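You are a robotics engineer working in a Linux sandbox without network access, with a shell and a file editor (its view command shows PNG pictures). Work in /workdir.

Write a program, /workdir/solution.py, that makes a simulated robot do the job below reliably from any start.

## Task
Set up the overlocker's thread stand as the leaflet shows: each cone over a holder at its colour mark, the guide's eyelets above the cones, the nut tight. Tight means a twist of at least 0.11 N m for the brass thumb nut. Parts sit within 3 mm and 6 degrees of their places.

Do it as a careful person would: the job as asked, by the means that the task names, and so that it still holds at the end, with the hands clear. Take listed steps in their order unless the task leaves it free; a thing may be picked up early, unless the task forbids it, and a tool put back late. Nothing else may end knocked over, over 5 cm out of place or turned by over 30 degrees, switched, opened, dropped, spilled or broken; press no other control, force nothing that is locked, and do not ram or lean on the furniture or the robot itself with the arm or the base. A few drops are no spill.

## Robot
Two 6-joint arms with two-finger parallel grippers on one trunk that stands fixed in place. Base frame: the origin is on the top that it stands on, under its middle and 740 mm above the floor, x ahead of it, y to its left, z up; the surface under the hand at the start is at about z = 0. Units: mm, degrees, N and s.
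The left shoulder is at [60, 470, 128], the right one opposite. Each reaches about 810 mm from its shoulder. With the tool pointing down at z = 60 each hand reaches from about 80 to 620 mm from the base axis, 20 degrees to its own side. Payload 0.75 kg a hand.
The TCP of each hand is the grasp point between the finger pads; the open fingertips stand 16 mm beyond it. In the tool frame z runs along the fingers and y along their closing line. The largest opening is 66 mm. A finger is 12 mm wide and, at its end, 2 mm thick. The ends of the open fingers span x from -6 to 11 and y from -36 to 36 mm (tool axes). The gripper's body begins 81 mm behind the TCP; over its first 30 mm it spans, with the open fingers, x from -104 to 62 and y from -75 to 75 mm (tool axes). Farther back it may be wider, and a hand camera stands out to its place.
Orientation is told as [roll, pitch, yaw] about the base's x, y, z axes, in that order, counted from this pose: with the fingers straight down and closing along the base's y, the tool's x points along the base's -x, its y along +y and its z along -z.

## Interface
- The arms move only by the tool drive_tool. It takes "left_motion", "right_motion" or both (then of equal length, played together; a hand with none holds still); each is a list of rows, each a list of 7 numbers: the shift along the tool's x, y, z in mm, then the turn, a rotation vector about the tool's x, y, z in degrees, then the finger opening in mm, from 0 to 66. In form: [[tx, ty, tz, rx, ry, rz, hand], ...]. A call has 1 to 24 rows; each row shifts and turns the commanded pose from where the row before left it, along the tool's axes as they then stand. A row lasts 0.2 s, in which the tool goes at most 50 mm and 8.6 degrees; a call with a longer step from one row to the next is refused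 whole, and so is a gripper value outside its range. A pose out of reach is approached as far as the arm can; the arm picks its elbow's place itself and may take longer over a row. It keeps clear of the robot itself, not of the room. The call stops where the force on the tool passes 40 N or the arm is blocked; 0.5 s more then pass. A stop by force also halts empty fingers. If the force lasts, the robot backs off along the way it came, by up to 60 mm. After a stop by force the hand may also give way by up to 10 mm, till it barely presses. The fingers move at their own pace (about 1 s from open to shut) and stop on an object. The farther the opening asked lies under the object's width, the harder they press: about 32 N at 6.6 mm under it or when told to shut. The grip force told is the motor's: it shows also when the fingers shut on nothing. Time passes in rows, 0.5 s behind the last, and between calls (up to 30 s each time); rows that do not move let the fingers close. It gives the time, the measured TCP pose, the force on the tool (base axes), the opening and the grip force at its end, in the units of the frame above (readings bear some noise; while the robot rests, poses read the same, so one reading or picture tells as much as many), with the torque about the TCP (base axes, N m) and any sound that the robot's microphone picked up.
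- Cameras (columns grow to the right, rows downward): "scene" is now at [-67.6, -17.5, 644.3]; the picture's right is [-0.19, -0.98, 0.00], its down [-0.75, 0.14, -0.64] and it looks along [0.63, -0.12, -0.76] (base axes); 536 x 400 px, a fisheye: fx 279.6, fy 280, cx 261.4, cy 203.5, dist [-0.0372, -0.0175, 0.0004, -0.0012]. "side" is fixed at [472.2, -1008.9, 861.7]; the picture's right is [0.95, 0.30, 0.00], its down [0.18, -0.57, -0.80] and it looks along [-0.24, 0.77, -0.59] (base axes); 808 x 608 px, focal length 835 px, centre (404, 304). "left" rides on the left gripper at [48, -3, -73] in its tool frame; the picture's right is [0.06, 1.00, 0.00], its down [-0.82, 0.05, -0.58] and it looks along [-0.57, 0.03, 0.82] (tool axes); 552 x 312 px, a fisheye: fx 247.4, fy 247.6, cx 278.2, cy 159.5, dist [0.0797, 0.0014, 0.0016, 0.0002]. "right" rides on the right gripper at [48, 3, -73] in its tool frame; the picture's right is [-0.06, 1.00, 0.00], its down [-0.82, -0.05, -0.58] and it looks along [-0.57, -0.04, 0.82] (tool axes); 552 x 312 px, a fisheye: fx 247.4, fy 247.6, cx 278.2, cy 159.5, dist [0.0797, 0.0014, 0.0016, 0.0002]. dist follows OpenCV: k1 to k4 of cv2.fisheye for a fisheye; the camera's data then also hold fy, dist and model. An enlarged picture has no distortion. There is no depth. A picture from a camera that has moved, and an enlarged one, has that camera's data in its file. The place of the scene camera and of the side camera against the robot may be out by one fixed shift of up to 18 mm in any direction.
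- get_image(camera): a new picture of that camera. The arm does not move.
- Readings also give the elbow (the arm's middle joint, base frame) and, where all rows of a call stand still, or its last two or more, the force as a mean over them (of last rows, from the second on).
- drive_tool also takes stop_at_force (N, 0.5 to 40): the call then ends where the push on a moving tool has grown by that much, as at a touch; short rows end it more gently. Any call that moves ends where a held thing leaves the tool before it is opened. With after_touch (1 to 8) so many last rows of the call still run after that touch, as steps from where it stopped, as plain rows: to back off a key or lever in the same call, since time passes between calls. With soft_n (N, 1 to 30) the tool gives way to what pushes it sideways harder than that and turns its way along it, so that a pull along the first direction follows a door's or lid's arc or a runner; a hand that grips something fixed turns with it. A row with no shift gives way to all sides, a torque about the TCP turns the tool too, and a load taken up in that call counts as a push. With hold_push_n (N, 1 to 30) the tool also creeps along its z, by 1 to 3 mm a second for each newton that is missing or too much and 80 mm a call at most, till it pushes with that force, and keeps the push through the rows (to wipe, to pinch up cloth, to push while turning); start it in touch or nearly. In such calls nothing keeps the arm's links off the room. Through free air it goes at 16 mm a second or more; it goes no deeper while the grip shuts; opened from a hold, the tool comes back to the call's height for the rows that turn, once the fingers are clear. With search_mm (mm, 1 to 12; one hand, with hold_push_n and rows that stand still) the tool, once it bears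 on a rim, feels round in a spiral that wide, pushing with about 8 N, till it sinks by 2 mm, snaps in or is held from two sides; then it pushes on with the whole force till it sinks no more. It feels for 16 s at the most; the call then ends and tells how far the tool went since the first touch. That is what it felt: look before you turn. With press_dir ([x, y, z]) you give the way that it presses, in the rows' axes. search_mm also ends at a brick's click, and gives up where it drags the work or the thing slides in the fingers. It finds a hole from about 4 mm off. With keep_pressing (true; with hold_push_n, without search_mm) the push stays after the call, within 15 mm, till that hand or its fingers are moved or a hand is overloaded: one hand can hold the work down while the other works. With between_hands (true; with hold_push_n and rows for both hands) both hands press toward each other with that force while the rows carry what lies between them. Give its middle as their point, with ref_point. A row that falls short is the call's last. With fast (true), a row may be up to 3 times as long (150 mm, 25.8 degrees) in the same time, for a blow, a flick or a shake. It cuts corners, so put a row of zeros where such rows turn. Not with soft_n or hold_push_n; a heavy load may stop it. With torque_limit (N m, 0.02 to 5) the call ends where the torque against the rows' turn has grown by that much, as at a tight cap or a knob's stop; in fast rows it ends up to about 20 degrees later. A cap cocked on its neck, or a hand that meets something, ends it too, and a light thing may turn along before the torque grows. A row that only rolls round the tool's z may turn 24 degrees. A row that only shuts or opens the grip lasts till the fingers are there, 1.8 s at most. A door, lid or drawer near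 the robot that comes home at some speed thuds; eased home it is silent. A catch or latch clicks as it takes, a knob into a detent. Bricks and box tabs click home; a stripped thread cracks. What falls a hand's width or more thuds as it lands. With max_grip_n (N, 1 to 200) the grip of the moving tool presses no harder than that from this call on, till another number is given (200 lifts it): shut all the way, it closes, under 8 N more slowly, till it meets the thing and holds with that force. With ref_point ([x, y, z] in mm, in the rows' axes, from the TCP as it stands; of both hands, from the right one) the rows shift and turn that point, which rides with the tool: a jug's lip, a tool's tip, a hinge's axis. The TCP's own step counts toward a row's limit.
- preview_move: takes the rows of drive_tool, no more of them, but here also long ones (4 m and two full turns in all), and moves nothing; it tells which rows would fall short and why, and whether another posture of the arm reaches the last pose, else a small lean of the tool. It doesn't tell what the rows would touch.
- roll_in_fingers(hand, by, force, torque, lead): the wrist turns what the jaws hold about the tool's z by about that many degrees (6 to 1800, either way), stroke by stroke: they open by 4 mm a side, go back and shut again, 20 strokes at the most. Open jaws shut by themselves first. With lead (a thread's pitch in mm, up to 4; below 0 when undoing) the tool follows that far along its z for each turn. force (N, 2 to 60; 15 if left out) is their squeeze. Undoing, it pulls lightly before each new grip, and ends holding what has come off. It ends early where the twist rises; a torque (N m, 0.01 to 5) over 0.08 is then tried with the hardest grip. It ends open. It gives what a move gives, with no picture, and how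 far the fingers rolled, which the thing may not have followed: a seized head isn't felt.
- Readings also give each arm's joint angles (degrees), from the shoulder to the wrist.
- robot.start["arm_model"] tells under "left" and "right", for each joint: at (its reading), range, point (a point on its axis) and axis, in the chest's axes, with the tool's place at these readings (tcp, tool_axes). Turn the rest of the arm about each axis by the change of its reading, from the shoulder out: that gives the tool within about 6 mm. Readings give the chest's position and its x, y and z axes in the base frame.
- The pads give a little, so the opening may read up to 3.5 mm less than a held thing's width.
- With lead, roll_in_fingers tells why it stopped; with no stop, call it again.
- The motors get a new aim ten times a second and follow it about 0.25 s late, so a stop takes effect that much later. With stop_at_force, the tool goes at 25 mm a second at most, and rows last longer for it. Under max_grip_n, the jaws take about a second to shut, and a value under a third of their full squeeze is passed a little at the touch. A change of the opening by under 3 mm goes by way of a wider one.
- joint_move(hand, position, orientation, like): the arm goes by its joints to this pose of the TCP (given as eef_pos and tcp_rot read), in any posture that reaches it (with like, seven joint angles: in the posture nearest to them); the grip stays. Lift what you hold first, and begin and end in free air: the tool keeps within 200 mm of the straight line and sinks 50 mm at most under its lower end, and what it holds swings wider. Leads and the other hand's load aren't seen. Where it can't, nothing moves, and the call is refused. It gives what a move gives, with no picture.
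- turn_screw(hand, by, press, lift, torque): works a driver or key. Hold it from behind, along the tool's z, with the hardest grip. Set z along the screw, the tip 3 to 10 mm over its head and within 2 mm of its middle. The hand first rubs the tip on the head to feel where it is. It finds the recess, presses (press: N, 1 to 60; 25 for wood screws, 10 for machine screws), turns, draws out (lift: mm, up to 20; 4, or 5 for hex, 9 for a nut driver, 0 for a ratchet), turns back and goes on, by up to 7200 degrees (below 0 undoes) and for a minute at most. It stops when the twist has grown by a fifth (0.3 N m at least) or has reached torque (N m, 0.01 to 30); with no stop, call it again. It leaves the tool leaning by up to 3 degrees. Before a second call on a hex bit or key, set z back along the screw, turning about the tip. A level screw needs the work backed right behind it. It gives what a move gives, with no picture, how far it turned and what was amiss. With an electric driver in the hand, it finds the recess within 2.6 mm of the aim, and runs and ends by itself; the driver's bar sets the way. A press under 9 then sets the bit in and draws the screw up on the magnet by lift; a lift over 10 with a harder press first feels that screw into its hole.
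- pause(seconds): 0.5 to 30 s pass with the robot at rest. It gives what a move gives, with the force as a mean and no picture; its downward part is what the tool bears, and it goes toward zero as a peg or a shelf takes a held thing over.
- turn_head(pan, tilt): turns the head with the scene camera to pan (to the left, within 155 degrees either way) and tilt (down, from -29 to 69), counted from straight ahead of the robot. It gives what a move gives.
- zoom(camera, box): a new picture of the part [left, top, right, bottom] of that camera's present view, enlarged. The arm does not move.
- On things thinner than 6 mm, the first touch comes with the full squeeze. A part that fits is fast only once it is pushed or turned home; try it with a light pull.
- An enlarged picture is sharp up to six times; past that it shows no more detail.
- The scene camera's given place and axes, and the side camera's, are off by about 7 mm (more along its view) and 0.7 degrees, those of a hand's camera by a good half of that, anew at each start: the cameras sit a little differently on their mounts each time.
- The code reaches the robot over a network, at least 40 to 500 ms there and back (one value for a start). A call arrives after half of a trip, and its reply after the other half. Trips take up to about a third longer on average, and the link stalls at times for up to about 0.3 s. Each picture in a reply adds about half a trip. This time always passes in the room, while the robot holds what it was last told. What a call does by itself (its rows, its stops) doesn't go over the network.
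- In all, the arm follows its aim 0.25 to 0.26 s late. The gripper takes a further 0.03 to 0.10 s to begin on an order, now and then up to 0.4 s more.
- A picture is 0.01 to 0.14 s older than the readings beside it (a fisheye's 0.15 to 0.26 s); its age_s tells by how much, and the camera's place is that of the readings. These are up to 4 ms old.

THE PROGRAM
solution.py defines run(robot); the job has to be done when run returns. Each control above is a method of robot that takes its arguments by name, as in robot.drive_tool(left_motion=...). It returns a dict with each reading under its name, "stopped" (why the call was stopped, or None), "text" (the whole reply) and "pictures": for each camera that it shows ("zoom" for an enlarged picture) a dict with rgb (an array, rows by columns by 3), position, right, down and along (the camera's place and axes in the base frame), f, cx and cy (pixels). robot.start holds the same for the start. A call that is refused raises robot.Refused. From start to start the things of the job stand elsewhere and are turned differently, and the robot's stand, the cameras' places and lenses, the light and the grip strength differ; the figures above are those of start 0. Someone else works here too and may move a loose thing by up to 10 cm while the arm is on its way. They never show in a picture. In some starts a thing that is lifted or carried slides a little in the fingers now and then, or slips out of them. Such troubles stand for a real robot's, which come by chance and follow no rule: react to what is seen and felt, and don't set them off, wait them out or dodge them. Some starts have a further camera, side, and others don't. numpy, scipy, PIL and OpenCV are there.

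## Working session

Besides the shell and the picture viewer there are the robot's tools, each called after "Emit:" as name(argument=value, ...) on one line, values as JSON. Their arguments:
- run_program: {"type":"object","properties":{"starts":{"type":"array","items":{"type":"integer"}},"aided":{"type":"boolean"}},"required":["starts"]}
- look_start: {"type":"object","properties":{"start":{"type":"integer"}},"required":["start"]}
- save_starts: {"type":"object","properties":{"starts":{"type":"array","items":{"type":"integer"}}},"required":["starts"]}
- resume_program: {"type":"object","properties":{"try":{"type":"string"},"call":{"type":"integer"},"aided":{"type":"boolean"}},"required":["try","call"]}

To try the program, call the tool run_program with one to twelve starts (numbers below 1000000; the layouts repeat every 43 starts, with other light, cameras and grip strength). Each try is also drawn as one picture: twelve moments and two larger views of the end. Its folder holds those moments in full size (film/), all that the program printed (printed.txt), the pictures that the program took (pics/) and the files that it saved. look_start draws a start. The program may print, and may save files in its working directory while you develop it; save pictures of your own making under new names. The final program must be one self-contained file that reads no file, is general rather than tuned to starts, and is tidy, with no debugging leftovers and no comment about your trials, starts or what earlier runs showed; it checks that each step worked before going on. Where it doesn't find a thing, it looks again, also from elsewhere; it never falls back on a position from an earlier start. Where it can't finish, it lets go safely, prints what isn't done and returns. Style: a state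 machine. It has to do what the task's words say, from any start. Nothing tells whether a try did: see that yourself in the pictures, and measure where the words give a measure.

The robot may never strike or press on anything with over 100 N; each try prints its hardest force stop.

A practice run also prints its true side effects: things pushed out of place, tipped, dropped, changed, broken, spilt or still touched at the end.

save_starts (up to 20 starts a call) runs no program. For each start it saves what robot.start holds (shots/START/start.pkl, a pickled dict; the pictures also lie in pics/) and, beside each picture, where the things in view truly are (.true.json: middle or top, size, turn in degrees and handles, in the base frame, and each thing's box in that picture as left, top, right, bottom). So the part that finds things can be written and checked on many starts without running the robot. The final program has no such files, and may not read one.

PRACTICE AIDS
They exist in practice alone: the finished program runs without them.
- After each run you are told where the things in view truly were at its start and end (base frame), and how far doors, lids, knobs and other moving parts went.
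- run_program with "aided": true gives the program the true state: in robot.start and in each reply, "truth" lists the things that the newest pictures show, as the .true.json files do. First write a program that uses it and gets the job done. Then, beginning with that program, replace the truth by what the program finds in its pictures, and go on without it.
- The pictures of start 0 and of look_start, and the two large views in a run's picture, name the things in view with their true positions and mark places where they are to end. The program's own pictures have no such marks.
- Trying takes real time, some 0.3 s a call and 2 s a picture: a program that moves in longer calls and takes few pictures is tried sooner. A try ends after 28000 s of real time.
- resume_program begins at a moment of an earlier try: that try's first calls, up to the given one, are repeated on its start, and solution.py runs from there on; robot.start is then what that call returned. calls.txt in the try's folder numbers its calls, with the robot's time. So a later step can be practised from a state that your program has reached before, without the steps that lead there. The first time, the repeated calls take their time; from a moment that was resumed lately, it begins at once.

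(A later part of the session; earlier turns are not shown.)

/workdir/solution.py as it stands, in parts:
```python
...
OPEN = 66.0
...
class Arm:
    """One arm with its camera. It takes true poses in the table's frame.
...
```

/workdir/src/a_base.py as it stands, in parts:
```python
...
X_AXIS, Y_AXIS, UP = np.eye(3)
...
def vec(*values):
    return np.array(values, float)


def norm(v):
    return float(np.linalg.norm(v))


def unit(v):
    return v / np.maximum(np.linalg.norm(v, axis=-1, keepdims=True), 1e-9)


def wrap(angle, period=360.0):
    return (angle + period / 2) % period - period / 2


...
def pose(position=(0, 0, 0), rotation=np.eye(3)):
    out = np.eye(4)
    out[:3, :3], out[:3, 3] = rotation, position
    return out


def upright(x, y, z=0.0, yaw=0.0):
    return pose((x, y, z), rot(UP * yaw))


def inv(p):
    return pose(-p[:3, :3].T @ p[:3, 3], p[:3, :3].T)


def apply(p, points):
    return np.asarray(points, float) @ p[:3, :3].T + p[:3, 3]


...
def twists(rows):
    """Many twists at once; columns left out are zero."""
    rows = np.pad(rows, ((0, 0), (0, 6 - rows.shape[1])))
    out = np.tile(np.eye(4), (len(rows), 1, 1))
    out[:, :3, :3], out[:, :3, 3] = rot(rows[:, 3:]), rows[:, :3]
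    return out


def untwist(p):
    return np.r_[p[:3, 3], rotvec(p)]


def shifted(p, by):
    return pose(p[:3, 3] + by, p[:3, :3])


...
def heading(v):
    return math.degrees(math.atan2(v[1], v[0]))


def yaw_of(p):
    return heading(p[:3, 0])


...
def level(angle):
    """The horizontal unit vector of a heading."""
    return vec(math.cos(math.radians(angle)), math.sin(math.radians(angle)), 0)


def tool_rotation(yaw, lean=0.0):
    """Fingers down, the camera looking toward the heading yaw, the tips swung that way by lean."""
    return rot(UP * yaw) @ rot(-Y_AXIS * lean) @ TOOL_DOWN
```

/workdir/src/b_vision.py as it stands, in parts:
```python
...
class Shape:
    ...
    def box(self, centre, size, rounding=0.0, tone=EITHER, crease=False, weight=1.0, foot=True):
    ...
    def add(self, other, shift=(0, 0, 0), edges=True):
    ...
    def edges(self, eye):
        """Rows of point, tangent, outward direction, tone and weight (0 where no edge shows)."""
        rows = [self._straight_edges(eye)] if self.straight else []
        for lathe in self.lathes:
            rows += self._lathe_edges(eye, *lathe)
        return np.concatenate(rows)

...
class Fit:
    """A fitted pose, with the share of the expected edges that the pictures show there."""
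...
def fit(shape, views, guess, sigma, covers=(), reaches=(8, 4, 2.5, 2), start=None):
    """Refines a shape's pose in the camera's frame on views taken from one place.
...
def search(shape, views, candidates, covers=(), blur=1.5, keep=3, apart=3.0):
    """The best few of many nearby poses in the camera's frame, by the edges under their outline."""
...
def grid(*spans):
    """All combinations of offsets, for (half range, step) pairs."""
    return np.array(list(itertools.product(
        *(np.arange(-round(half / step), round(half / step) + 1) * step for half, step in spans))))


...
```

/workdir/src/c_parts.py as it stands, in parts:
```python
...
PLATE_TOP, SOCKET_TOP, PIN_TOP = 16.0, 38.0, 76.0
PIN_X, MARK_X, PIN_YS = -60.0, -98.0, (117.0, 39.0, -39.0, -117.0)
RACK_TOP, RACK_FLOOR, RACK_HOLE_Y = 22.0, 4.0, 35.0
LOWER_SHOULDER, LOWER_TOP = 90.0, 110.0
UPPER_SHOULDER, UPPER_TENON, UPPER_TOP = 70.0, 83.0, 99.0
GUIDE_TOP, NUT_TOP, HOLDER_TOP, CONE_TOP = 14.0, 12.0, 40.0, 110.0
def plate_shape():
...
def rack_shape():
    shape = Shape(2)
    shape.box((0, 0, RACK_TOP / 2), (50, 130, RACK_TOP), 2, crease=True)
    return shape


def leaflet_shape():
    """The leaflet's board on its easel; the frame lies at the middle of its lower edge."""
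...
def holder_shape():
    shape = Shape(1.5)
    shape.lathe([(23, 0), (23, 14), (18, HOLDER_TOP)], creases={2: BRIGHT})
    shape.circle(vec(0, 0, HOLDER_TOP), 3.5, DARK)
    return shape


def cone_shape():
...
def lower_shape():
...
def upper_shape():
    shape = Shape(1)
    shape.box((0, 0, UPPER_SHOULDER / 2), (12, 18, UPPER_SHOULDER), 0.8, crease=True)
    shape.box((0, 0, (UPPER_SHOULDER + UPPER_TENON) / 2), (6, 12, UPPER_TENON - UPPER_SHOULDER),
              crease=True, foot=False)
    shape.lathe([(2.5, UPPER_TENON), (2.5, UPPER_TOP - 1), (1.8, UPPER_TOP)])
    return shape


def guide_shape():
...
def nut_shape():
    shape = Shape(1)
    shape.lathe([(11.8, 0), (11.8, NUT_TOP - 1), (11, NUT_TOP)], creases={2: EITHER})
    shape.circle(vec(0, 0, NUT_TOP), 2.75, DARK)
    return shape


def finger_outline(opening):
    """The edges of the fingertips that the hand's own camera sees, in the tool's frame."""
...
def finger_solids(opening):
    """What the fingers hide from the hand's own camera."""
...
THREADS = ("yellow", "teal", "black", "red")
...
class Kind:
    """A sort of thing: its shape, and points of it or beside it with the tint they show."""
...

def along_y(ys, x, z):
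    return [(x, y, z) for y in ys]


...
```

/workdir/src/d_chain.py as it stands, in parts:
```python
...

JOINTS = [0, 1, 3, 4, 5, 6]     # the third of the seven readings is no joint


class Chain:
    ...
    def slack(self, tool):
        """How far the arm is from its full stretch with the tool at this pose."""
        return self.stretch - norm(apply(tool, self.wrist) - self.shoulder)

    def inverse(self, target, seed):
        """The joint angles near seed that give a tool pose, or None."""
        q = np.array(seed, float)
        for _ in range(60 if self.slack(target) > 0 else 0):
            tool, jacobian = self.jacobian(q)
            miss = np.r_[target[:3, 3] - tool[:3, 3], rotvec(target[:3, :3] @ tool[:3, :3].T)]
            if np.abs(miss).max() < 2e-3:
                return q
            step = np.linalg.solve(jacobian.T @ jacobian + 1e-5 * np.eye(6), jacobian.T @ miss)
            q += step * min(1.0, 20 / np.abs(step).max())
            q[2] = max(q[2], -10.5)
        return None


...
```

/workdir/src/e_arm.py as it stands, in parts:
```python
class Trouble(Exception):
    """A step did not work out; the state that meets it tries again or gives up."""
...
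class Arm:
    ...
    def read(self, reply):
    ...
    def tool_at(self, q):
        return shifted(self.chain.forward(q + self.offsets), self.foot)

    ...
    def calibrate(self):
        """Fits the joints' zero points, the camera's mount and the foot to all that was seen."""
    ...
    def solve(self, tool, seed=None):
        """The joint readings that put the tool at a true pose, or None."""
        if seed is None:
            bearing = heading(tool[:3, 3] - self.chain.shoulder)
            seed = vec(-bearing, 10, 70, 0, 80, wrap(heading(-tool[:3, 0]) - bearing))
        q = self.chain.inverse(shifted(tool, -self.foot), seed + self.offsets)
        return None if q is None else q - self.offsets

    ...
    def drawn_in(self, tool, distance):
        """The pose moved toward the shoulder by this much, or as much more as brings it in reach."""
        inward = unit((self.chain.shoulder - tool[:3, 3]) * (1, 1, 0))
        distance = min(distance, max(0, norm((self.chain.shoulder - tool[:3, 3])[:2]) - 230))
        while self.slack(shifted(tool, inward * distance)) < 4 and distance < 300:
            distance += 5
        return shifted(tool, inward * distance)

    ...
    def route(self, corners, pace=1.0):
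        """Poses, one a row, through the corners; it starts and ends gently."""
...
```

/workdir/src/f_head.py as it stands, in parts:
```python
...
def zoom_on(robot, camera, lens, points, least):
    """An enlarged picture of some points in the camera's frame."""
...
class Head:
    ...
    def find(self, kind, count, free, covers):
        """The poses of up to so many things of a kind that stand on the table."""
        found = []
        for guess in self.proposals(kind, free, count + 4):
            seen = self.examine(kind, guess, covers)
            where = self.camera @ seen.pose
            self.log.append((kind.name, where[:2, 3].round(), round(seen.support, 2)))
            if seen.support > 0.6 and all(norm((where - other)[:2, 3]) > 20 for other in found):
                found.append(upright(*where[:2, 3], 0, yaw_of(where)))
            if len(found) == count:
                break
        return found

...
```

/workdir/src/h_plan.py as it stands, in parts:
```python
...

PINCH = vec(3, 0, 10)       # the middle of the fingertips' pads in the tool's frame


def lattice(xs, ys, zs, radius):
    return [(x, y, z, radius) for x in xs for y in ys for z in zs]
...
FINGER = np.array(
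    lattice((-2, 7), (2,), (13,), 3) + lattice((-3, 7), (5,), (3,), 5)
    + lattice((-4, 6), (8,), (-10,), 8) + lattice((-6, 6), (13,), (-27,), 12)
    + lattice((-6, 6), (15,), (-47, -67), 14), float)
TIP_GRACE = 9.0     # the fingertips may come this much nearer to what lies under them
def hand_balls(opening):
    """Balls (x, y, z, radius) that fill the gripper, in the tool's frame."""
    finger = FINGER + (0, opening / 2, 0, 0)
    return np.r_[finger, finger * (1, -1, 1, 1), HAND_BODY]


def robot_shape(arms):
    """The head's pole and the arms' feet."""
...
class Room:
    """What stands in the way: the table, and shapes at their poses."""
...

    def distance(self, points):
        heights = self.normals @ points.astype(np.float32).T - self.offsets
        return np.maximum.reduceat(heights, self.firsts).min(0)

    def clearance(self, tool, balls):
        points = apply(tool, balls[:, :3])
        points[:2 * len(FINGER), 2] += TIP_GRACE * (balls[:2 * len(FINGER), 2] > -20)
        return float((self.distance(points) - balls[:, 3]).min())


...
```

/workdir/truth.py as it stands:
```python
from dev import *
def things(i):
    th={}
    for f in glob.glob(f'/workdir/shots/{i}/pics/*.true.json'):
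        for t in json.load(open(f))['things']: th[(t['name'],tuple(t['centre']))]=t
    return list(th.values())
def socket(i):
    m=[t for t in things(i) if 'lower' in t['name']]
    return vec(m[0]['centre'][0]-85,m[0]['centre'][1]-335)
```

```bash
cd /workdir && python3 - <<'E'
p='src/c_parts.py'; s=open(p).read()
i=s.index("def along_y(")
s=s[:i]+'''class PartKind(Kind):
    """A sort of part. It is gripped at the height pinch, where it has these widths along x and y.

    Its foot begins to go into the stand at the height mouth, and comes to rest at the height seat."""

    def __init__(self, name, shape, tints, size, period, pinch, widths, mouth, seat):
        super().__init__(name, shape, tints, size, period)
        self.pinch, self.widths, self.mouth, self.seat = pinch * UP, widths, mouth, seat
        self.outline = shape.edges(vec(-500, 0, 500))[:, :3]
        self.height = self.outline[:, 2].max()
        self.outline = self.outline[np.unique((self.outline / 9).round(), True, axis=0)[1]]

    def width(self, turn):
        """The width between the fingers for a tool that heads so far off the part's x."""
        return self.widths[abs(wrap(turn, 180)) < 45]


def along_y(ys, x, z):
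    return [(x, y, z) for y in ys]


def cone_kind(tint):
    body = [(-10, y, z) for y in (-12, 0, 12) for z in (25, 50, 75)]
    beside = along_y((-38, 38), 0, 45) + [(-11, 0, 106), (-42, 0, 0)]
    return PartKind(tint + " cone", cone_shape(), {tint: body, "not " + tint: beside},
                    66, 0, pinch=84, widths=(45, 45), mouth=PIN_TOP, seat=PLATE_TOP)


PLATE = Kind("plate", plate_shape(), {
    "white": [(x, y, 16) for x in (-85, -35, 8) for y in (-155, -80, 25, 80, 155)],
    "table": [(x, y, 0) for x in (-117, 48) for y in (-140, 0, 140)] + along_y((-185, 185), -42, 0)},
    180, 360)
LEAFLET = Kind("leaflet", leaflet_shape(), {
    "white": [(0.56 * z, y, z) for y in (-203, 203) for z in (20, 90, 160, 240)]
    + along_y((-150, -50, 50, 150), 4, 7),
    "table": along_y((-180, -60, 60, 180), -10, 0),
    "not white": [(0.56 * z, y, z) for y in (-232, 232) for z in (160, 240)]}, 250, 360)
HOLDER = PartKind("holder", holder_shape(), {
    "white": [(0, -11, 40), (0, 11, 40), (11, 0, 40), (-11, 0, 40), (-19, 0, 25)],
    "not white": [(0, -32, 20), (0, 32, 20), (34, 0, 40), (-34, 0, 0)]},
    36, 0, pinch=14, widths=(46, 46), mouth=PIN_TOP, seat=PLATE_TOP)
CONES = {tint: cone_kind(tint) for tint in THREADS}
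LOWER = PartKind("lower mast", lower_shape(), {"grey": [(0, 0, z) for z in (40, 60, 80, 100)]},
                 40, 180, pinch=75, widths=(12, 18), mouth=SOCKET_TOP, seat=PLATE_TOP)
UPPER = PartKind("upper mast", upper_shape(), {"black": [(0, 0, z) for z in (30, 45, 60)]},
                 40, 180, pinch=50, widths=(12, 18), mouth=LOWER.seat + LOWER_TOP,
                 seat=LOWER.seat + LOWER_SHOULDER)
GUIDE = PartKind("guide", guide_shape(), {
    "grey": along_y((-120, -85, -50, -18, 18, 50, 85, 120), 0, 11),
    "table": along_y((-80, 0, 80), -26, 0) + along_y((-146, 146), 0, 7)},
    145, 360, pinch=9.5, widths=(16, None), mouth=UPPER.seat + UPPER_TOP,
    seat=UPPER.seat + UPPER_SHOULDER)
NUT = PartKind("nut", nut_shape(), {
    "brass": [(*(6.5 * level(a))[:2], NUT_TOP) for a in range(0, 360, 60)],
    "not brass": [(*(21 * level(a))[:2], 6) for a in range(0, 360, 60)]},
    22, 0, pinch=9.5, widths=(23.6, 23.6), mouth=GUIDE.mouth, seat=GUIDE.seat + GUIDE_TOP)
IN_RACK = {LOWER: pose((0, RACK_HOLE_Y, RACK_FLOOR)), UPPER: pose((0, -RACK_HOLE_Y, RACK_FLOOR))}
EMPTY_RACK = rack_shape()
RACK = Kind("rack", rack_shape().add(LOWER.shape, IN_RACK[LOWER][:3, 3])
            .add(UPPER.shape, IN_RACK[UPPER][:3, 3]), {
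    "beech": [(x, y, RACK_TOP) for x in (-18, 18) for y in (-55, -10, 10, 55)],
    "not beech": along_y((-40, 0, 40), -36, 0) + along_y((-80, 80), 0, 0),
    "black": [(0, -RACK_HOLE_Y, z) for z in (35, 50, 65)]}, 95, 360)


'''
s=s.replace("shape.box((0, 0, UPPER_SHOULDER / 2), (12, 18, UPPER_SHOULDER), 0.8, crease=True)","shape.box((0, 0, UPPER_SHOULDER / 2), (11.8, 17.8, UPPER_SHOULDER), 0.8, crease=True)")
open(p,'w').write(s)

p='src/d_chain.py'; s=open(p).read()
s=s.replace('''    def inverse(self''','''    def forearm(self, tool):
        """Points along the forearm with the tool at this pose."""
        wrist = apply(tool, self.wrist)
        back = self.shoulder - wrist
        rise = math.sqrt(max(0, self.stretch ** 2 - back @ back))
        elbow = (back + rise * unit(UP - unit(back) * unit(back)[2])) / 2
        return wrist + np.outer((0.17, 0.34, 0.51), elbow)

    def inverse(self''')
open(p,'w').write(s)

p='src/f_head.py'; s=open(p).read()
s=s.replace("            self.log.append((kind.name, where[:2, 3].round(), round(seen.support, 2)))\n","")
open(p,'w').write(s)
E
cat > src/g_hand.py <<'E'
# -------------------------------------------------------------------------- the hand cameras

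def around(where, pivot, offsets):
    """Poses near where: shifted and turned by offsets in the frame pivot."""
    return pivot @ twists(offsets) @ inv(pivot) @ where


class Sight:
    """An enlarged picture from a hand's camera while the arm rests."""

    def __init__(self, arm, points):
        """It shows the points, which are given in the table's frame."""
        self.arm = arm
        seen = apply(inv(arm.tool @ arm.mount), points)
        self.view = zoom_on(arm.robot, arm.hand, arm.lens, seen[seen[:, 2] > 10], 110)
        before = arm.q
        arm.read(arm.robot.pause(seconds=0.5))
        self.q, self.opening = (before + arm.q) / 2, arm.opening

    @property
    def tool(self):
        return self.arm.tool_at(self.q)

    @property
    def camera(self):
        return self.tool @ self.arm.mount

    def covers(self, things):
        back = inv(self.camera)
        fingers = finger_solids(self.opening), inv(self.arm.mount)
        return [fingers] + [(shape, back @ at) for shape, at in things]

    def find(self, shape, guess, sigma, near, things=()):
        """Fits a shape near a guess, setting out from the best of the poses near."""
        covers, back = self.covers(things), inv(self.camera)
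        fits = [fit(shape, [self.view], back @ guess, sigma, covers, start=start)
                for start in search(shape, [self.view], back @ near, covers, blur=2)]
        best = max(fits, key=lambda f: f.support, default=Fit(back @ guess, 0, 0, 9.9, None))
        best.pose = self.camera @ best.pose
        return best

    def fix_fingers(self):
        """Calibrates the camera's mount on the fingertips."""
        shape, guess = finger_outline(self.opening), inv(self.arm.told_mount)
        spans = [(2, 1)] * 3 if self.arm.finger_fits else [(11, 1), (11, 1), (10, 2)]
        near = inv(self.arm.mount) @ twists(grid(*spans))
        fits = [fit(shape, [self.view], guess, (5, 5, 5, 0.4, 0.4, 0.4), start=start)
                for start in search(shape, [self.view], near, blur=2, keep=8, apart=2)]
        best = max(fits, key=lambda f: f.support, default=None)
        if best is None or best.support < 0.85:
            return False
        self.arm.finger_fits.append(best)
        self.arm.calibrate()
        return True

    def fix_stand(self, stand, things=()):
        """Calibrates the arm on the plate, so that it is truest where it stands now."""
        shape, guess, covers = PLATE.shape, inv(self.camera) @ stand, self.covers(things)
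        span = (9, 3.5, 2)[min(len(self.arm.sightings), 2)]
        turns = np.pad(grid((span, 0.7), (span, 0.7), (span // 3 * 2, 3)), ((0, 0), (3, 0)))
        sigma = (30, 30, 30, 6, 6, 6) if len(self.arm.sightings) < 3 else (4, 4, 4, 1, 1, 1)
        starts = search(shape, [self.view], twists(turns) @ guess, covers, blur=2.5, keep=4, apart=4)
        fits = [fit(shape, [self.view], guess, sigma, covers, (10, 6, 4, 2.5, 2), start)
                for start in starts]
        best = max(fits, key=lambda f: f.support * math.sqrt(f.count), default=None)
        if best is None or best.support < 0.68 or best.count < 60:
            return False
        self.arm.sightings.append((self.q, inv(best.pose), stand, best.information))
        self.arm.calibrate()
        return True


E
python3 - <<'E'
p='/workdir/src/h_plan.py'; s=open(p).read()
i=s.index("    def clearance(self")
s=s[:i]+'''    def clearance(self, arm, tool, balls):
        """The least distance to it of the forearm and of balls in the tool's frame."""
        points = np.r_[apply(tool, balls[:, :3]), arm.chain.forearm(tool)]
        points[:2 * len(FINGER), 2] += TIP_GRACE * (balls[:2 * len(FINGER), 2] > -20)
        return float((self.distance(points) - np.r_[balls[:, 3], 36, 36, 36]).min())


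def ease(arm, tools, room, balls):
    """How well an arm can take these tool poses: 1 with room to spare, under 0 not at all."""
    score = min(1.0, *(arm.slack(tool) / 20 for tool in tools))
    for tool in tools:
        if score <= 0:
            return -1.0
        score = min(score, room.clearance(arm, tool, balls) / 12)
    for tool in (tools[0], tools[-1]):
        q = arm.solve(tool) if score > 0 else None
        if q is None:
            return -1.0
        limits = arm.chain.limits
        score = min(score, (q - limits[:, 0]).min() / 8, (limits[:, 1] - q).min() / 8, (q[4] - 8) / 12)
    return score


def backed(tool, distance):
    return tool @ pose((0, 0, -distance))


def find_route(arm, goal, room, balls, least_height=0.0):
    """Corners of a low way to a pose that keeps the hand and its load clear of things."""
    start, best = arm.tool, (-math.inf, None)
    lowest = max(least_height, min(start[2, 3], goal[2, 3]))
    # Near its two ends a way may be as tight as the ends themselves are.
    ends = [(end, max(0, MARGIN - room.clearance(arm, end, balls))) for end in (start, goal)]
    for height, pull in itertools.product(lowest + np.arange(0, 260, 20), (0, 50, 110, 180)):
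        cost = 0.02 * (height - lowest) + 0.015 * pull
        for first, last in [(pull, 0), (0, pull), (pull, pull)] if pull else [(0, 0)]:
            score = MARGIN - cost
            if score <= best[0]:
                continue
            corners = [arm.drawn_in(shifted(end, UP * max(0, height - end[2, 3])), inward)
                       for end, inward in ((start, first), (goal, last))] + [goal]
            for tool in arm.route([start] + corners, pace=0.6):
                grace = max(tight - 0.3 * norm((tool - end)[:3, 3]) for end, tight in ends)
                score = min(score, room.clearance(arm, tool, balls) + max(grace, 0) - cost)
                if score <= best[0] or arm.slack(tool) < min(2, arm.slack(start) - 1):
                    break
            else:
                best = (score, corners, cost)
    if best[1] is None or best[0] + best[2] < 6:
        raise Trouble(f"the {arm.hand} arm has no free way to {goal[:3, 3].round()}")
    return best[1]


class Grip:
    """A way for an arm to hold a part: the tool heads so far off the part's x, and leans."""

    def __init__(self, arm, kind, turn, lean):
        self.arm, self.kind, self.turn, self.lean = arm, kind, turn, lean
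        self.width = kind.width(turn)
        self.opening = min(OPEN, self.width + 22)
        self.standoff = max(55, kind.height - kind.pinch[2] + 30)
        self.pad = PINCH * (kind is not NUT, 1, 1)

    def tool(self, where):
        """The tool's pose on the part that stands so."""
        return where @ pose(self.kind.pinch, tool_rotation(self.turn, self.lean)) @ pose(-self.pad)

    def rate(self, where, room):
        """How well the part can be taken from, or left at, a pose: 1 at best, under 0 not at all."""
        tool, arm = self.tool(where), self.arm
        tools = [backed(tool, self.standoff), tool, shifted(tool, UP * lift_for(self.kind, where))]
        askew = wrap(yaw_of(where) + self.turn - heading(where[:3, 3] - arm.chain.shoulder))
        cost = lean_cost(self.kind, self.lean) + 0.0012 * abs(askew)
        return ease(arm, tools, room, hand_balls(self.opening)) * (1 - cost)


def lean_cost(kind, lean):
    return abs(lean) * (0.02 if kind is NUT else 0.005)


def lift_for(kind, where):
    """How far a part must rise to be clear of the stand, the rack or the table."""
    return kind.mouth + HOVER - where[2, 3] if where[2, 3] > 10 else 32.0


class Transfer:
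    """A planned move of a part: the grip, and the pose at which the part is to end."""

    def __init__(self, score=0.0, grip=None, goal=None):
        self.score, self.grip, self.goal = score, grip, goal


def best_heading(arm, kind, where, lean, room, least):
    """For a round part: the score of the best heading of the tool, and that heading."""
    bearing = heading(where[:3, 3] - arm.chain.shoulder)
    best = (least, bearing)
    for askew in (0, 15, -15, 30, -30, 50, -50, 70, -70, 90, -90, 115, -115):
        if best[0] < 1 - lean_cost(kind, lean) - 0.0012 * abs(askew):
            grip = Grip(arm, kind, bearing + askew - yaw_of(where), lean)
            best = max(best, (grip.rate(where, room), bearing + askew))
    return best


def plan_transfer(arms, kind, start, goal, room):
    """The best way for one arm to take a part from start to goal."""
    best = Transfer()
    leans = (0, 4, 8, 12, 16, 21) if kind is NUT else (0, 10, 20, 30, 40, 50)
    for lean, arm in itertools.product(leans, arms):
        if best.score >= 1 - lean_cost(kind, lean):
            break
        if max(norm((p[:3, 3] - arm.chain.shoulder)[:2]) for p in (start, goal)) > 620 + 3.5 * lean:
            continue
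        if kind.period:
            turns = (-90, 90) + ((0, 180) if kind.widths[1] else ())
            for grip in (Grip(arm, kind, turn, sign * lean) for turn in turns for sign in (1, -1)):
                score = grip.rate(goal, room)
                if score > best.score and (score := min(score, grip.rate(start, room))) > best.score:
                    best = Transfer(score, grip, goal)
        else:
            score, last = best_heading(arm, kind, goal, lean, room, best.score)
            if score > best.score:
                other, first = best_heading(arm, kind, start, lean, room, best.score)
                if other > best.score:
                    grip = Grip(arm, kind, first - yaw_of(start), lean)
                    best = Transfer(min(score, other), grip, upright(*goal[:3, 3], last - grip.turn))
    return best


def free_spots(kind, start, goal, room):
    """Poses on the table with room round a part, those that lie best between two poses first."""
    yaws = (0, 45, -45, 90, -90) if kind is GUIDE else (yaw_of(goal),)
    outline = kind.outline[kind.outline[:, 2] < 15] * (1, 1, 0)
    spots = []
    for x, y, yaw in itertools.product(range(70, 520, 25), range(-400, 401, 25), yaws):
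        spot = upright(x, y, 0, yaw)
        gap = room.distance(apply(spot, outline) + 14 * UP, table=False).min()
        if gap > 22:
            detour = norm((spot - goal)[:2, 3]) + 0.5 * norm((spot - start)[:2, 3])
            spots.append((detour - 4 * min(gap, 60) + 0.5 * x, spot))
    return [spot for _, spot in sorted(spots, key=lambda pair: pair[0])]


def plan_relay(arms, kind, start, goal, room, later_room):
    """The first of two transfers by way of a free spot; its score is the poorer of the two."""
    best, tried = Transfer(), []
    for spot in free_spots(kind, start, goal, room):
        if norm((spot - start)[:2, 3]) < 30 or any(np.abs(untwist(inv(t) @ spot)).max() < 40 for t in tried):
            continue
        tried.append(spot)
        second = plan_transfer(arms, kind, spot, goal, later_room)
        if second.score > best.score:
            first = plan_transfer(arms, kind, start, spot, room)
            first.score = min(first.score, second.score)
            best = max(best, first, key=lambda transfer: transfer.score)
        if best.score > 0.85 - 0.01 * len(tried):
            break
    return best


'''
s=s.replace('''    def distance(self, points):
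        heights = self.normals @ points.astype(np.float32).T - self.offsets
        return np.maximum.reduceat(heights, self.firsts).min(0)''','''    def distance(self, points, table=True):
        heights = self.normals @ points.astype(np.float32).T - self.offsets
        return np.maximum.reduceat(heights, self.firsts)[0 if table else 1:].min(0)''')
s=s.replace('''PINCH = vec(3, 0, 10)       # the middle of the fingertips' pads in the tool's frame
''','''PINCH = vec(3, 0, 10)       # the middle of the fingertips' pads in the tool's frame
HOVER = 14.0                # how far over its mouth a part is held to be looked at
MARGIN = 24.0               # the room that a way should leave round the hand and its load
''')
open(p,'w').write(s)
E
cat > t30.py <<'E'
# offline planner test on true layouts
from truth import *
import time
class R: pass
def layout(i):
    r=R(); r.start=pickle.load(open(f'shots/{i}/start.pkl','rb')); arms=[Arm(r,h) for h in('left','right')]
    th=things(i); W=upright(*socket(i)); parts=[]
    fixed=[(robot_shape(arms),np.eye(4)),(PLATE.shape,W),(EMPTY_RACK,W@pose((85,300,0)))]
    for t in th:
        c=vec(*t['centre']); n=t['name']
        yaw=t.get('turn_deg',t.get('yaw',0))
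        if 'holder' in n: parts.append([HOLDER,upright(c[0],c[1])])
        elif 'cone' in n: parts.append([CONES[n.split()[0]],upright(c[0],c[1])])
        elif 'lower' in n: parts.append([LOWER,upright(c[0],c[1],4)])
        elif 'upper' in n: parts.append([UPPER,upright(c[0],c[1],4)])
        elif 'nut' in n: parts.append([NUT,upright(c[0],c[1])])
        elif 'guide' in n: parts.append([GUIDE,upright(c[0],c[1],0,yaw)@pose((29.5,0,0))])
        elif 'leaf' in n: fixed.append((LEAFLET.shape,upright(c[0],c[1],0,yaw)@pose((-80,0,0))))
    return arms,W,fixed,parts
if __name__=='__main__': print([t for t in things(28) if 'guide' in t['name'] or 'leaf' in t['name']])
E
python3 t30.py
```

```text
[{'name': 'grey thread guide', 'centre': [449.0, -56.0, 7.0], 'size': [260.0, 75.0, 14.0], 'yaw': 107.0, 'tilt': 0, 'foot_top_z': [0.0, 14.0], 'box': [3, 65, 115, 142]}, {'name': 'leaflet', 'centre': [657.0, -49.0, 133.0], 'size': [420.0, 193.0, 265.0], 'yaw': -89.0, 'tilt': 0, 'foot_top_z': [0.0, 265.0], 'box': [64, 171, 201, 361]}]
```

```bash
cd /workdir && python3 - <<'E'
s=open('t30.py').read()
s=s.replace("yaw=t.get('turn_deg',t.get('yaw',0))","yaw=wrap(t.get('yaw',0)-90,180)")
s=s.replace("upright(c[0],c[1],0,yaw)@pose((29.5,0,0))","upright(c[0],c[1],0,yaw+180*(i==28))@pose((29.5,0,0))")
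s=s.replace("pose((-80,0,0))","pose((-96,0,0))")
s=s[:s.index("if __name__")]+'''
def show(t): return f"{t.grip.arm.hand[0]}{t.grip.lean}:{t.score:.2f}" if t.grip else '-'
if __name__=='__main__':
  for i in map(int,sys.argv[1:]):
    arms,W,fixed,parts=layout(i); t0=time.time(); out=[]
    seats=[(HOLDER,y) for y in PIN_YS[::-1]]+[(CONES[c],y) for c,y in zip(THREADS,PIN_YS)]+[(k,None) for k in(LOWER,UPPER,GUIDE,NUT)]
    for k,y in seats:
        S=W@pose((0,0,k.seat) if y is None else (PIN_X,y,k.seat)); c=[p for p in parts if p[0] is k and len(p)==2]
        if not c: out.append('missing'); continue
        room=lambda p:Room(fixed+[(q[0].shape,q[1]) for q in parts if q is not p])
        t,p=max(((plan_transfer(arms,k,p[1],S,room(p)),p) for p in c),key=lambda a:a[0].score); o=show(t)
        if t.score<.5:
            p=min(c,key=lambda p:norm((p[1]-S)[:2,3])); r=plan_relay(arms,k,p[1],S,room(p),room(p)); o+='>'+show(r)+(str(r.goal[:2,3]) if r.grip else '')
        p[1]=S; p.append(1); out.append(o)
    print(i,W[:2,3],' '.join(out[:4]),'|',' '.join(out[4:8]),'|',' '.join(out[8:]),f'{time.time()-t0:.0f}s',flush=True)
'''
open('t30.py','w').write(s)
E
(python3 t30.py 0 1 2 3 4 5 6 7 8 9 10 11 12 13 14 > /tmp/a.txt 2>&1 & python3 t30.py 15 16 17 18 19 20 21 22 23 24 25 26 27 28 29 > /tmp/b.txt 2>&1; wait); cat /tmp/a.txt /tmp/b.txt
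```

```text
0 [355.   0.] r20:0.90 l10:0.91 l0:1.00 l0:1.00 | r30:0.85 r10:0.95 r0:1.00 r0:1.00 | l10:0.88 l20:0.83 r20:0.80 ->- 45s
1 [355.   0.] l30:0.83 l10:0.91 l0:1.00 l0:1.00 | r30:0.85 r10:0.95 r0:1.00 r0:1.00 | l10:0.88 l20:0.83 r20:0.81 l16:0.55 1s
2 [ 355. -100.] r30:0.85 r30:0.78 l10:0.95 l0:1.00 | r10:0.95 r0:1.00 r0:1.00 r0:1.00 | l30:0.14>l0:0.91[170. -25.] l40:0.74 r10:0.53 ->l0:0.94[170. -50.] 2s
3 [205. -50.] l30:0.83 l10:0.93 l0:1.00 l10:0.95 | r10:0.91 l50:0.32>l50:0.73[ 70. 200.] r0:1.00 r0:1.00 | l10:0.86 l10:0.90 l20:0.82 l12:0.40>l0:0.92[295.   0.] 5s
4 [ 355. -100.] r0:1.00 r30:0.78 l10:0.95 l0:1.00 | r10:0.95 r0:0.94 r0:1.00 r0:1.00 | l30:0.15>l0:0.91[170. -25.] l40:0.74 r10:0.90 ->l0:0.96[170. -50.] 2s
5 [355.  50.] l10:0.95 l0:0.96 l0:1.00 l0:1.00 | r40:0.78 r30:0.85 r10:0.95 r0:1.00 | l0:0.93 l10:0.88 l30:0.73 l8:0.73 1s
6 [255. -50.] l30:0.83 l10:0.93 l0:1.00 l0:1.00 | r10:0.95 r0:0.89 r0:0.94 r0:1.00 | l20:0.82 l20:0.84 r0:0.81 l16:0.57 1s
7 [355.  50.] l10:0.95 l0:0.96 l0:1.00 l0:1.00 | r40:0.80 l30:0.85 r10:0.81 r0:1.00 | l0:0.93 l10:0.88 l20:0.80 l8:0.81 1s
8 [305. -50.] r0:1.00 l20:0.86 l0:1.00 l0:1.00 | r20:0.90 r0:1.00 r0:0.98 r0:1.00 | l20:0.82 l20:0.84 r10:0.88 l21:0.49>l4:0.80[120. -50.] 7s
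9 [ 305. -100.] r20:0.88 r50:0.67 l10:0.95 l0:1.00 | r0:1.00 l50:0.01>l50:0.01[  95. -150.] r0:1.00 r0:1.00 | l20:0.44>l0:0.90[120. -25.] l30:0.79 r0:0.82 r16:0.54 31s
10 [255.   0.] l20:0.88 l0:0.98 l0:1.00 l10:0.95 | r20:0.86 l30:0.79 ->- r0:1.00 | l0:0.92 l10:0.89 l20:0.82 l8:0.77 26s
11 [355.   0.] l30:0.83 l10:0.91 l0:1.00 l0:0.96 | r30:0.85 r10:0.95 r0:1.00 r0:1.00 | l10:0.88 l20:0.83 r20:0.80 l16:0.55 1s
12 [ 355. -150.] r10:0.93 r20:0.90 l20:0.90 l10:0.95 | r0:1.00 r0:1.00 r0:1.00 r0:1.00 | ->l10:0.89[170. -75.] r50:0.70 r0:0.84 ->l12:0.70[ 170. -100.] 3s
13 [ 355. -150.] r0:0.98 r10:0.95 r10:0.91 l10:0.95 | r0:1.00 r0:0.92 r0:1.00 r0:1.00 | ->l10:0.89[170. -75.] r50:0.70 r0:0.84 r21:0.14>l16:0.61[ 170. -125.] 11s
14 [355.   0.] l30:0.83 l10:0.91 l0:1.00 l0:0.96 | r30:0.85 r10:0.95 r0:0.98 r0:1.00 | l10:0.88 l20:0.83 l30:0.73 l16:0.61 1s
15 [355.   0.] l30:0.83 l10:0.91 l0:0.98 l10:0.93 | r30:0.85 r10:0.95 r0:1.00 r0:1.00 | l10:0.88 l20:0.83 l20:0.80 l16:0.49>l0:0.61[170.  50.] 7s
16 [355. 100.] l0:1.00 l0:0.96 l0:1.00 l0:0.92 | r50:0.36>r0:1.00[170.  50.] l0:1.00 r20:0.90 r0:1.00 | l0:0.94 l0:0.94 l30:0.74 l0:0.92 2s
17 [355. -50.] r40:0.76 l20:0.86 l0:1.00 l0:1.00 | r20:0.90 r0:1.00 r0:1.00 r0:1.00 | l20:0.43>l0:0.91[170.  25.] l30:0.78 r20:0.80 l21:0.15>l0:0.81[170.   0.] 4s
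18 [355. -50.] r0:0.98 l20:0.86 l0:1.00 l0:0.94 | r20:0.90 r0:1.00 r0:1.00 r0:1.00 | l20:0.43>l0:0.91[170.  25.] l30:0.78 r10:0.88 l21:0.14>l0:0.81[170.   0.] 3s
19 [355.  50.] l10:0.95 l0:0.96 l0:1.00 l10:0.93 | r40:0.80 l20:0.90 r10:0.95 r0:1.00 | l0:0.93 l10:0.88 r30:0.73 l8:0.81 1s
20 [305. -50.] l30:0.78 l20:0.86 l0:1.00 l0:1.00 | r20:0.90 l30:0.79 l50:0.34>l50:0.75[  95. -225.] r0:1.00 | l20:0.82 l20:0.84 r10:0.89 l21:0.46>l0:0.84[120. -50.] 9s
21 [255. -50.] l30:0.74 l10:0.93 l0:1.00 l0:1.00 | r10:0.95 l20:0.90 r0:1.00 r0:1.00 | l20:0.82 l20:0.84 r10:0.89 l16:0.59 1s
22 [355. -50.] r20:0.90 l20:0.86 l0:1.00 l20:0.90 | r20:0.90 r0:1.00 ->- r0:1.00 | l20:0.43>l0:0.91[170.  25.] l30:0.78 l50:0.63 l21:0.15>l0:0.81[170.   0.] 27s
23 [355. -50.] r0:1.00 l20:0.83 l0:1.00 l0:1.00 | r20:0.90 r0:1.00 r0:1.00 r0:1.00 | l20:0.43>l0:0.91[170.  25.] l30:0.78 r20:0.80 l21:0.15>l16:0.61[170. -25.] 6s
24 [ 355. -100.] r10:0.95 r30:0.78 l10:0.95 l0:1.00 | r10:0.95 r0:1.00 r0:1.00 r0:1.00 | l30:0.14>l0:0.91[170. -25.] l40:0.74 r10:0.88 ->l4:0.92[170. -50.] 2s
25 [305.  50.] l10:0.95 l0:0.96 l0:1.00 l0:1.00 | r40:0.78 r20:0.90 l50:0.31>l50:0.31[  95. -125.] r0:1.00 | l0:0.93 l0:0.93 l20:0.81 l4:0.90 16s
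26 [255.   0.] l20:0.88 l0:0.98 l0:1.00 l0:1.00 | r20:0.86 l10:0.95 ->- r0:1.00 | l0:0.92 l10:0.89 r10:0.89 l8:0.81 10s
27 [355.   0.] l30:0.83 l10:0.91 l0:1.00 l0:1.00 | r30:0.83 r10:0.95 r0:1.00 r0:1.00 | l10:0.88 l20:0.83 r20:0.79 l16:0.53 1s
28 [355.   0.] l30:0.83 l10:0.91 l0:1.00 l0:0.98 | r30:0.85 l10:0.95 ->- r0:1.00 | l10:0.88 l20:0.83 ->r0:0.66[  95. -175.] l16:0.61 20s
29 [355. -50.] l30:0.32>l0:0.96[145.  25.] l20:0.86 l0:1.00 l0:1.00 | r20:0.90 r0:1.00 r0:1.00 r0:1.00 | l20:0.43>l0:0.91[170.  25.] l30:0.78 r10:0.88 l21:0.14>l0:0.81[170.   0.] 3s
```

```bash
cd /workdir && cat > t31.py <<'E'
from t30 import *
for i,c in [(3,'teal'),(9,'teal'),(10,'black'),(20,'black'),(22,'black'),(25,'black'),(26,'black'),(28,'black'),(7,'teal'),(20,'teal'),(10,'teal')]:
    arms,W,fixed,parts=layout(i); p=[p for p in parts if p[0] is CONES[c]][0]; a=arms[1]
    room=Room(fixed+[(q[0].shape,q[1]) for q in parts if q is not p]); b=heading(p[1][:3,3]-a.chain.shoulder); out=[]
    for ask in(0,50,-50,90,-90):
        g=Grip(a,p[0],b+ask,0); T=g.tool(p[1]); q=a.solve(T); out.append((round(room.clearance(a,T,hand_balls(66))),None if q is None else q.round()[[1,2,4]].tolist()))
    print(i,c,p[1][:2,3],round(norm((p[1][:3,3]-a.chain.shoulder)[:2])),[o[0] for o in out],out[0][1],[q[1][:2,3].tolist() for q in parts if 'cone' in q[0].name and q is not p and norm((q[1]-p[1])[:2,3])<120])
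E
python3 t31.py
```

```text
3 teal [  12. -240.] 235 [60, 60, 45, 54, 50] [-16.0, 134.0, 62.0] []
9 teal [  35. -281.] 191 [59, 55, 56, 40, 40] [-125.0, 141.0, 163.0] []
10 black [  41. -295.] 176 [44, 28, 39, 25, 23] [-123.0, 144.0, 160.0] [[48.0, -194.0]]
20 black [  60. -251.] 219 [67, 63, 47, 44, 45] [-20.0, 137.0, 63.0] []
22 black [  38. -288.] 183 [51, 48, 49, 33, 33] [-124.0, 143.0, 161.0] []
25 black [   5. -264.] 213 [64, 76, 67, 62, 62] [-21.0, 138.0, 63.0] []
26 black [   1. -294.] 186 [52, 50, 50, 34, 35] [-27.0, 142.0, 65.0] []
28 black [  66. -292.] 178 [45, 43, 42, 26, 27] [-29.0, 143.0, 65.0] []
7 teal [ 189. -166.] 330 [58, 36, 51, 37, 41] [1.0, 115.0, 64.0] [[102.0, -241.0]]
20 teal [  30. -130.] 341 [5, 22, 26, 23, 23] [-126.0, 113.0, 193.0] []
10 teal [  48. -194.] 276 [48, 32, 42, 23, 24] [-9.0, 126.0, 62.0] [[41.0, -295.0]]
```

```bash
cd /workdir && python3 - <<'E'
p='src/d_chain.py'; s=open(p).read()
s=s.replace('''JOINTS = [0, 1, 3, 4, 5, 6]     # the third of the seven readings is no joint
''','''JOINTS = [0, 1, 3, 4, 5, 6]     # the third of the seven readings is no joint
ELBOW_STRAIGHT = 11.3           # the elbow's reading at the arm's full stretch
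''')
s=s.replace('''    def inverse(self, target, seed):
        """The joint angles near seed that give a tool pose, or None."""
        q = np.array(seed, float)
''','''    def posture(self, tool):
        """Rough joint angles for a tool pose, with the elbow up."""
        out = apply(tool, self.wrist) - self.shoulder
        bend = 2 * math.degrees(math.acos(min(1.0, norm(out) / self.stretch)))
        upper = math.degrees(math.atan2(norm(out[:2]), out[2])) - bend / 2
        pitch = math.degrees(math.atan2(tool[:3, 2] @ level(heading(out)), tool[2, 2])) % 360
        return vec(-heading(out), upper - ELBOW_STRAIGHT, bend + ELBOW_STRAIGHT, 0,
                   max(15, pitch - upper - bend), wrap(heading(-tool[:3, 0]) - heading(out)))

    def inverse(self, target, seed=None):
        """The joint angles near seed that give a tool pose, or None."""
        q = self.posture(target) if seed is None else np.array(seed, float)
''')
s=s.replace("q[2] = max(q[2], -10.5)","q[2] = max(q[2], ELBOW_STRAIGHT + 0.5)").replace("range(60 if","range(30 if")
open(p,'w').write(s)
p='src/e_arm.py'; s=open(p).read()
s=s.replace('''        if seed is None:
            bearing = heading(tool[:3, 3] - self.chain.shoulder)
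            seed = vec(-bearing, 10, 70, 0, 80, wrap(heading(-tool[:3, 0]) - bearing))
        q = self.chain.inverse(shifted(tool, -self.foot), seed + self.offsets)
''','''        q = self.chain.inverse(shifted(tool, -self.foot), None if seed is None else seed + self.offsets)
''')
open(p,'w').write(s)
E
python3 t31.py | head -4; (python3 t30.py 0 3 9 10 12 13 16 > /tmp/a.txt 2>&1 & python3 t30.py 20 22 25 26 28 29 15 > /tmp/b.txt 2>&1; wait); cat /tmp/a.txt /tmp/b.txt
```

```text
3 teal [  12. -240.] 235 [60, 60, 45, 54, 50] [-16.0, 134.0, 62.0] []
9 teal [  35. -281.] 191 [59, 55, 56, 40, 40] [-26.0, 141.0, 64.0] []
10 black [  41. -295.] 176 [44, 28, 39, 25, 23] [-29.0, 144.0, 65.0] [[48.0, -194.0]]
20 black [  60. -251.] 219 [67, 63, 47, 44, 45] [-126.0, 137.0, 169.0] []
0 [355.   0.] r20:0.90 l10:0.91 l0:1.00 l0:1.00 | r30:0.85 r10:0.95 r0:1.00 r0:1.00 | l10:0.88 l20:0.83 r20:0.80 ->- 50s
3 [205. -50.] l30:0.83 l10:0.93 l0:1.00 l10:0.95 | r10:0.95 l50:0.32>l50:0.73[ 70. 200.] r0:1.00 r0:1.00 | l10:0.86 l10:0.90 l20:0.82 l12:0.40>l0:0.92[295.   0.] 3s
9 [ 305. -100.] r20:0.88 r20:0.90 l10:0.95 l0:0.99 | r0:1.00 l50:0.01>l50:0.01[  95. -150.] r0:1.00 r0:1.00 | l20:0.44>l0:0.90[120. -25.] l30:0.79 r0:0.82 r16:0.54 14s
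10 [255.   0.] l20:0.88 l0:0.98 l0:1.00 l10:0.95 | r20:0.86 l30:0.79 ->- r0:1.00 | l0:0.92 l10:0.89 l20:0.82 l8:0.77 22s
12 [ 355. -150.] r10:0.93 r20:0.90 l20:0.90 l10:0.95 | r0:1.00 r0:1.00 r0:1.00 r0:1.00 | ->l10:0.89[170. -75.] r50:0.70 r0:0.84 ->l12:0.70[ 170. -100.] 5s
13 [ 355. -150.] r0:0.98 r10:0.95 r10:0.91 l10:0.95 | r0:1.00 r0:0.92 r0:1.00 r0:1.00 | ->l10:0.89[170. -75.] r50:0.70 r0:0.84 r21:0.14>l16:0.61[ 170. -125.] 16s
16 [355. 100.] l0:1.00 l0:0.96 l0:1.00 l0:0.92 | r50:0.36>r10:0.95[145. 100.] l0:1.00 r20:0.90 r0:1.00 | l0:0.94 l0:0.94 l30:0.74 l0:0.92 1s
20 [305. -50.] l30:0.78 l20:0.86 l0:1.00 l0:1.00 | r20:0.90 l30:0.79 l50:0.34>l50:0.75[  95. -225.] r0:1.00 | l20:0.82 l20:0.84 r10:0.89 l21:0.46>l0:0.84[120. -50.] 7s
22 [355. -50.] r20:0.90 l20:0.86 l0:1.00 l20:0.90 | r20:0.90 r0:1.00 ->- r0:1.00 | l20:0.43>l0:0.91[170.  25.] l30:0.78 l50:0.63 l21:0.15>l0:0.81[170.   0.] 26s
25 [305.  50.] l10:0.95 l0:0.96 l0:1.00 l0:1.00 | r40:0.78 l40:0.69 l50:0.31>l50:0.31[  95. -125.] r0:1.00 | l0:0.93 l0:0.93 l20:0.81 l4:0.90 16s
26 [255.   0.] l20:0.88 l0:0.98 l0:1.00 l0:1.00 | r20:0.86 l10:0.95 ->- r0:1.00 | l0:0.92 l10:0.89 r10:0.89 l8:0.81 20s
28 [355.   0.] l30:0.83 l10:0.91 l0:1.00 l0:0.98 | r30:0.85 l10:0.95 ->- r0:1.00 | l10:0.88 l20:0.83 ->r-10:0.78[170.   0.] l16:0.61 33s
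29 [355. -50.] l30:0.32>l0:0.96[145.  25.] l20:0.86 l0:1.00 l0:1.00 | r20:0.90 r0:1.00 r0:1.00 r0:1.00 | l20:0.43>l0:0.91[170.  25.] l30:0.78 r10:0.88 l21:0.14>l0:0.81[170.   0.] 2s
15 [355.   0.] l30:0.83 l10:0.91 l0:0.98 l10:0.93 | r30:0.85 r10:0.95 r0:1.00 r0:1.00 | l10:0.88 l20:0.83 l20:0.80 l16:0.49>l0:0.61[170.  50.] 7s
```

```bash
cd /workdir && python3 - <<'E'
p='src/d_chain.py'; s=open(p).read()
s=s.replace('''        return vec(-heading(out), upper - ELBOW_STRAIGHT, bend + ELBOW_STRAIGHT, 0,
                   max(15, pitch - upper - bend), wrap(heading(-tool[:3, 0]) - heading(out)))''','''        side = math.copysign(1, self.shoulder[1])
        return vec(-side * heading(out), upper - ELBOW_STRAIGHT, bend + ELBOW_STRAIGHT, 0,
                   max(15, pitch - upper - bend), side * wrap(heading(-tool[:3, 0]) - heading(out)))''')
open(p,'w').write(s)
E
python3 - <<'E'
from t30 import *
arms,W,fixed,parts=layout(0)
for a in arms: print(a.q,a.chain.posture(a.tool),a.chain.axes.round(2).tolist())
E
(python3 t30.py 3 9 10 12 13 16 > /tmp/a.txt 2>&1 & python3 t30.py 20 22 25 26 28 29 15 > /tmp/b.txt 2>&1; wait); cat /tmp/a.txt /tmp/b.txt
```

```text
[28.19 -1.94 89.31 -0.1  93.3  28.13] [28.18 -2.46 89.38  0.   93.7  28.18] [[0.0, 0.0, -1.0], [0.47, 0.88, 0.0], [0.47, 0.88, 0.0], [-0.88, 0.47, -0.05], [0.47, 0.88, 0.0], [0.01, -0.01, 1.0]]
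[ 62.71  35.03  35.19   0.08 110.6   62.59] [ 62.71  34.83  35.27   0.   110.7   62.61] [[0.0, 0.0, 1.0], [-0.89, 0.46, 0.0], [-0.89, 0.46, 0.0], [0.43, 0.84, 0.34], [-0.89, 0.46, 0.0], [-0.01, -0.01, -1.0]]
3 [205. -50.] r30:0.85 l10:0.93 l0:1.00 l10:0.95 | r10:0.95 r0:1.00 r0:1.00 r0:1.00 | l10:0.86 l10:0.90 r0:0.96 l12:0.40>l0:0.92[295.   0.] 1s
9 [ 305. -100.] r20:0.88 r20:0.90 l10:0.95 l0:0.99 | r0:1.00 r0:1.00 r0:1.00 r0:1.00 | l20:0.44>l0:0.90[120. -25.] l30:0.79 r0:0.93 r16:0.55 1s
10 [255.   0.] l20:0.88 l0:0.98 l0:1.00 l10:0.95 | r20:0.86 r10:0.95 r0:1.00 r0:1.00 | l0:0.92 l10:0.89 r10:0.88 l8:0.77 1s
12 [ 355. -150.] r10:0.93 r20:0.90 l20:0.90 l10:0.95 | r0:1.00 r0:1.00 r0:1.00 r0:1.00 | ->l10:0.89[170. -75.] r50:0.70 r0:0.92 ->l12:0.70[ 170. -100.] 3s
13 [ 355. -150.] r0:0.98 r10:0.95 r10:0.91 l10:0.95 | r0:1.00 r0:0.94 r0:1.00 r0:1.00 | ->l10:0.89[170. -75.] r50:0.70 r0:0.93 r21:0.14>l16:0.61[ 170. -125.] 7s
16 [355. 100.] l0:1.00 l0:0.96 l0:1.00 l0:0.92 | r50:0.36>r30:0.85[145. 150.] l0:1.00 r20:0.90 r0:1.00 | l0:0.94 l0:0.94 l30:0.74 l0:0.92 0s
20 [305. -50.] l30:0.78 l20:0.86 l0:1.00 l0:1.00 | r20:0.90 r0:0.98 r0:1.00 r0:1.00 | l20:0.82 l20:0.84 r0:0.95 l21:0.46>l0:0.88[120. -50.] 3s
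22 [355. -50.] r20:0.90 l20:0.86 l0:1.00 l20:0.90 | r20:0.90 r0:1.00 r0:1.00 r0:1.00 | l20:0.43>l0:0.91[170.  25.] l30:0.78 r10:0.87 l21:0.15>l0:0.81[170.   0.] 1s
25 [305.  50.] l10:0.95 l0:0.96 l0:1.00 l0:1.00 | r40:0.78 r20:0.90 r0:1.00 r0:1.00 | l0:0.93 l0:0.93 l20:0.81 l4:0.90 0s
26 [255.   0.] l20:0.88 l0:0.98 l0:1.00 l0:1.00 | r20:0.86 l10:0.95 r0:1.00 r0:1.00 | l0:0.92 l10:0.89 r10:0.89 l8:0.81 0s
28 [355.   0.] l30:0.83 l10:0.91 l0:1.00 l0:0.98 | r30:0.85 l10:0.95 r0:1.00 r0:1.00 | l10:0.88 l20:0.83 r-10:0.03>r0:0.84[170. -75.] l16:0.61 2s
29 [355. -50.] r20:0.90 l20:0.86 l0:1.00 l0:1.00 | r20:0.90 r0:1.00 r0:1.00 r0:1.00 | l20:0.43>l0:0.91[170.  25.] l30:0.78 r10:0.88 l21:0.14>l0:0.81[170.   0.] 1s
15 [355.   0.] l30:0.83 l10:0.91 l0:0.98 l10:0.93 | r30:0.85 r10:0.95 r0:1.00 r0:1.00 | l10:0.88 l20:0.83 l20:0.80 l16:0.49>l0:0.61[170.  50.] 6s
```

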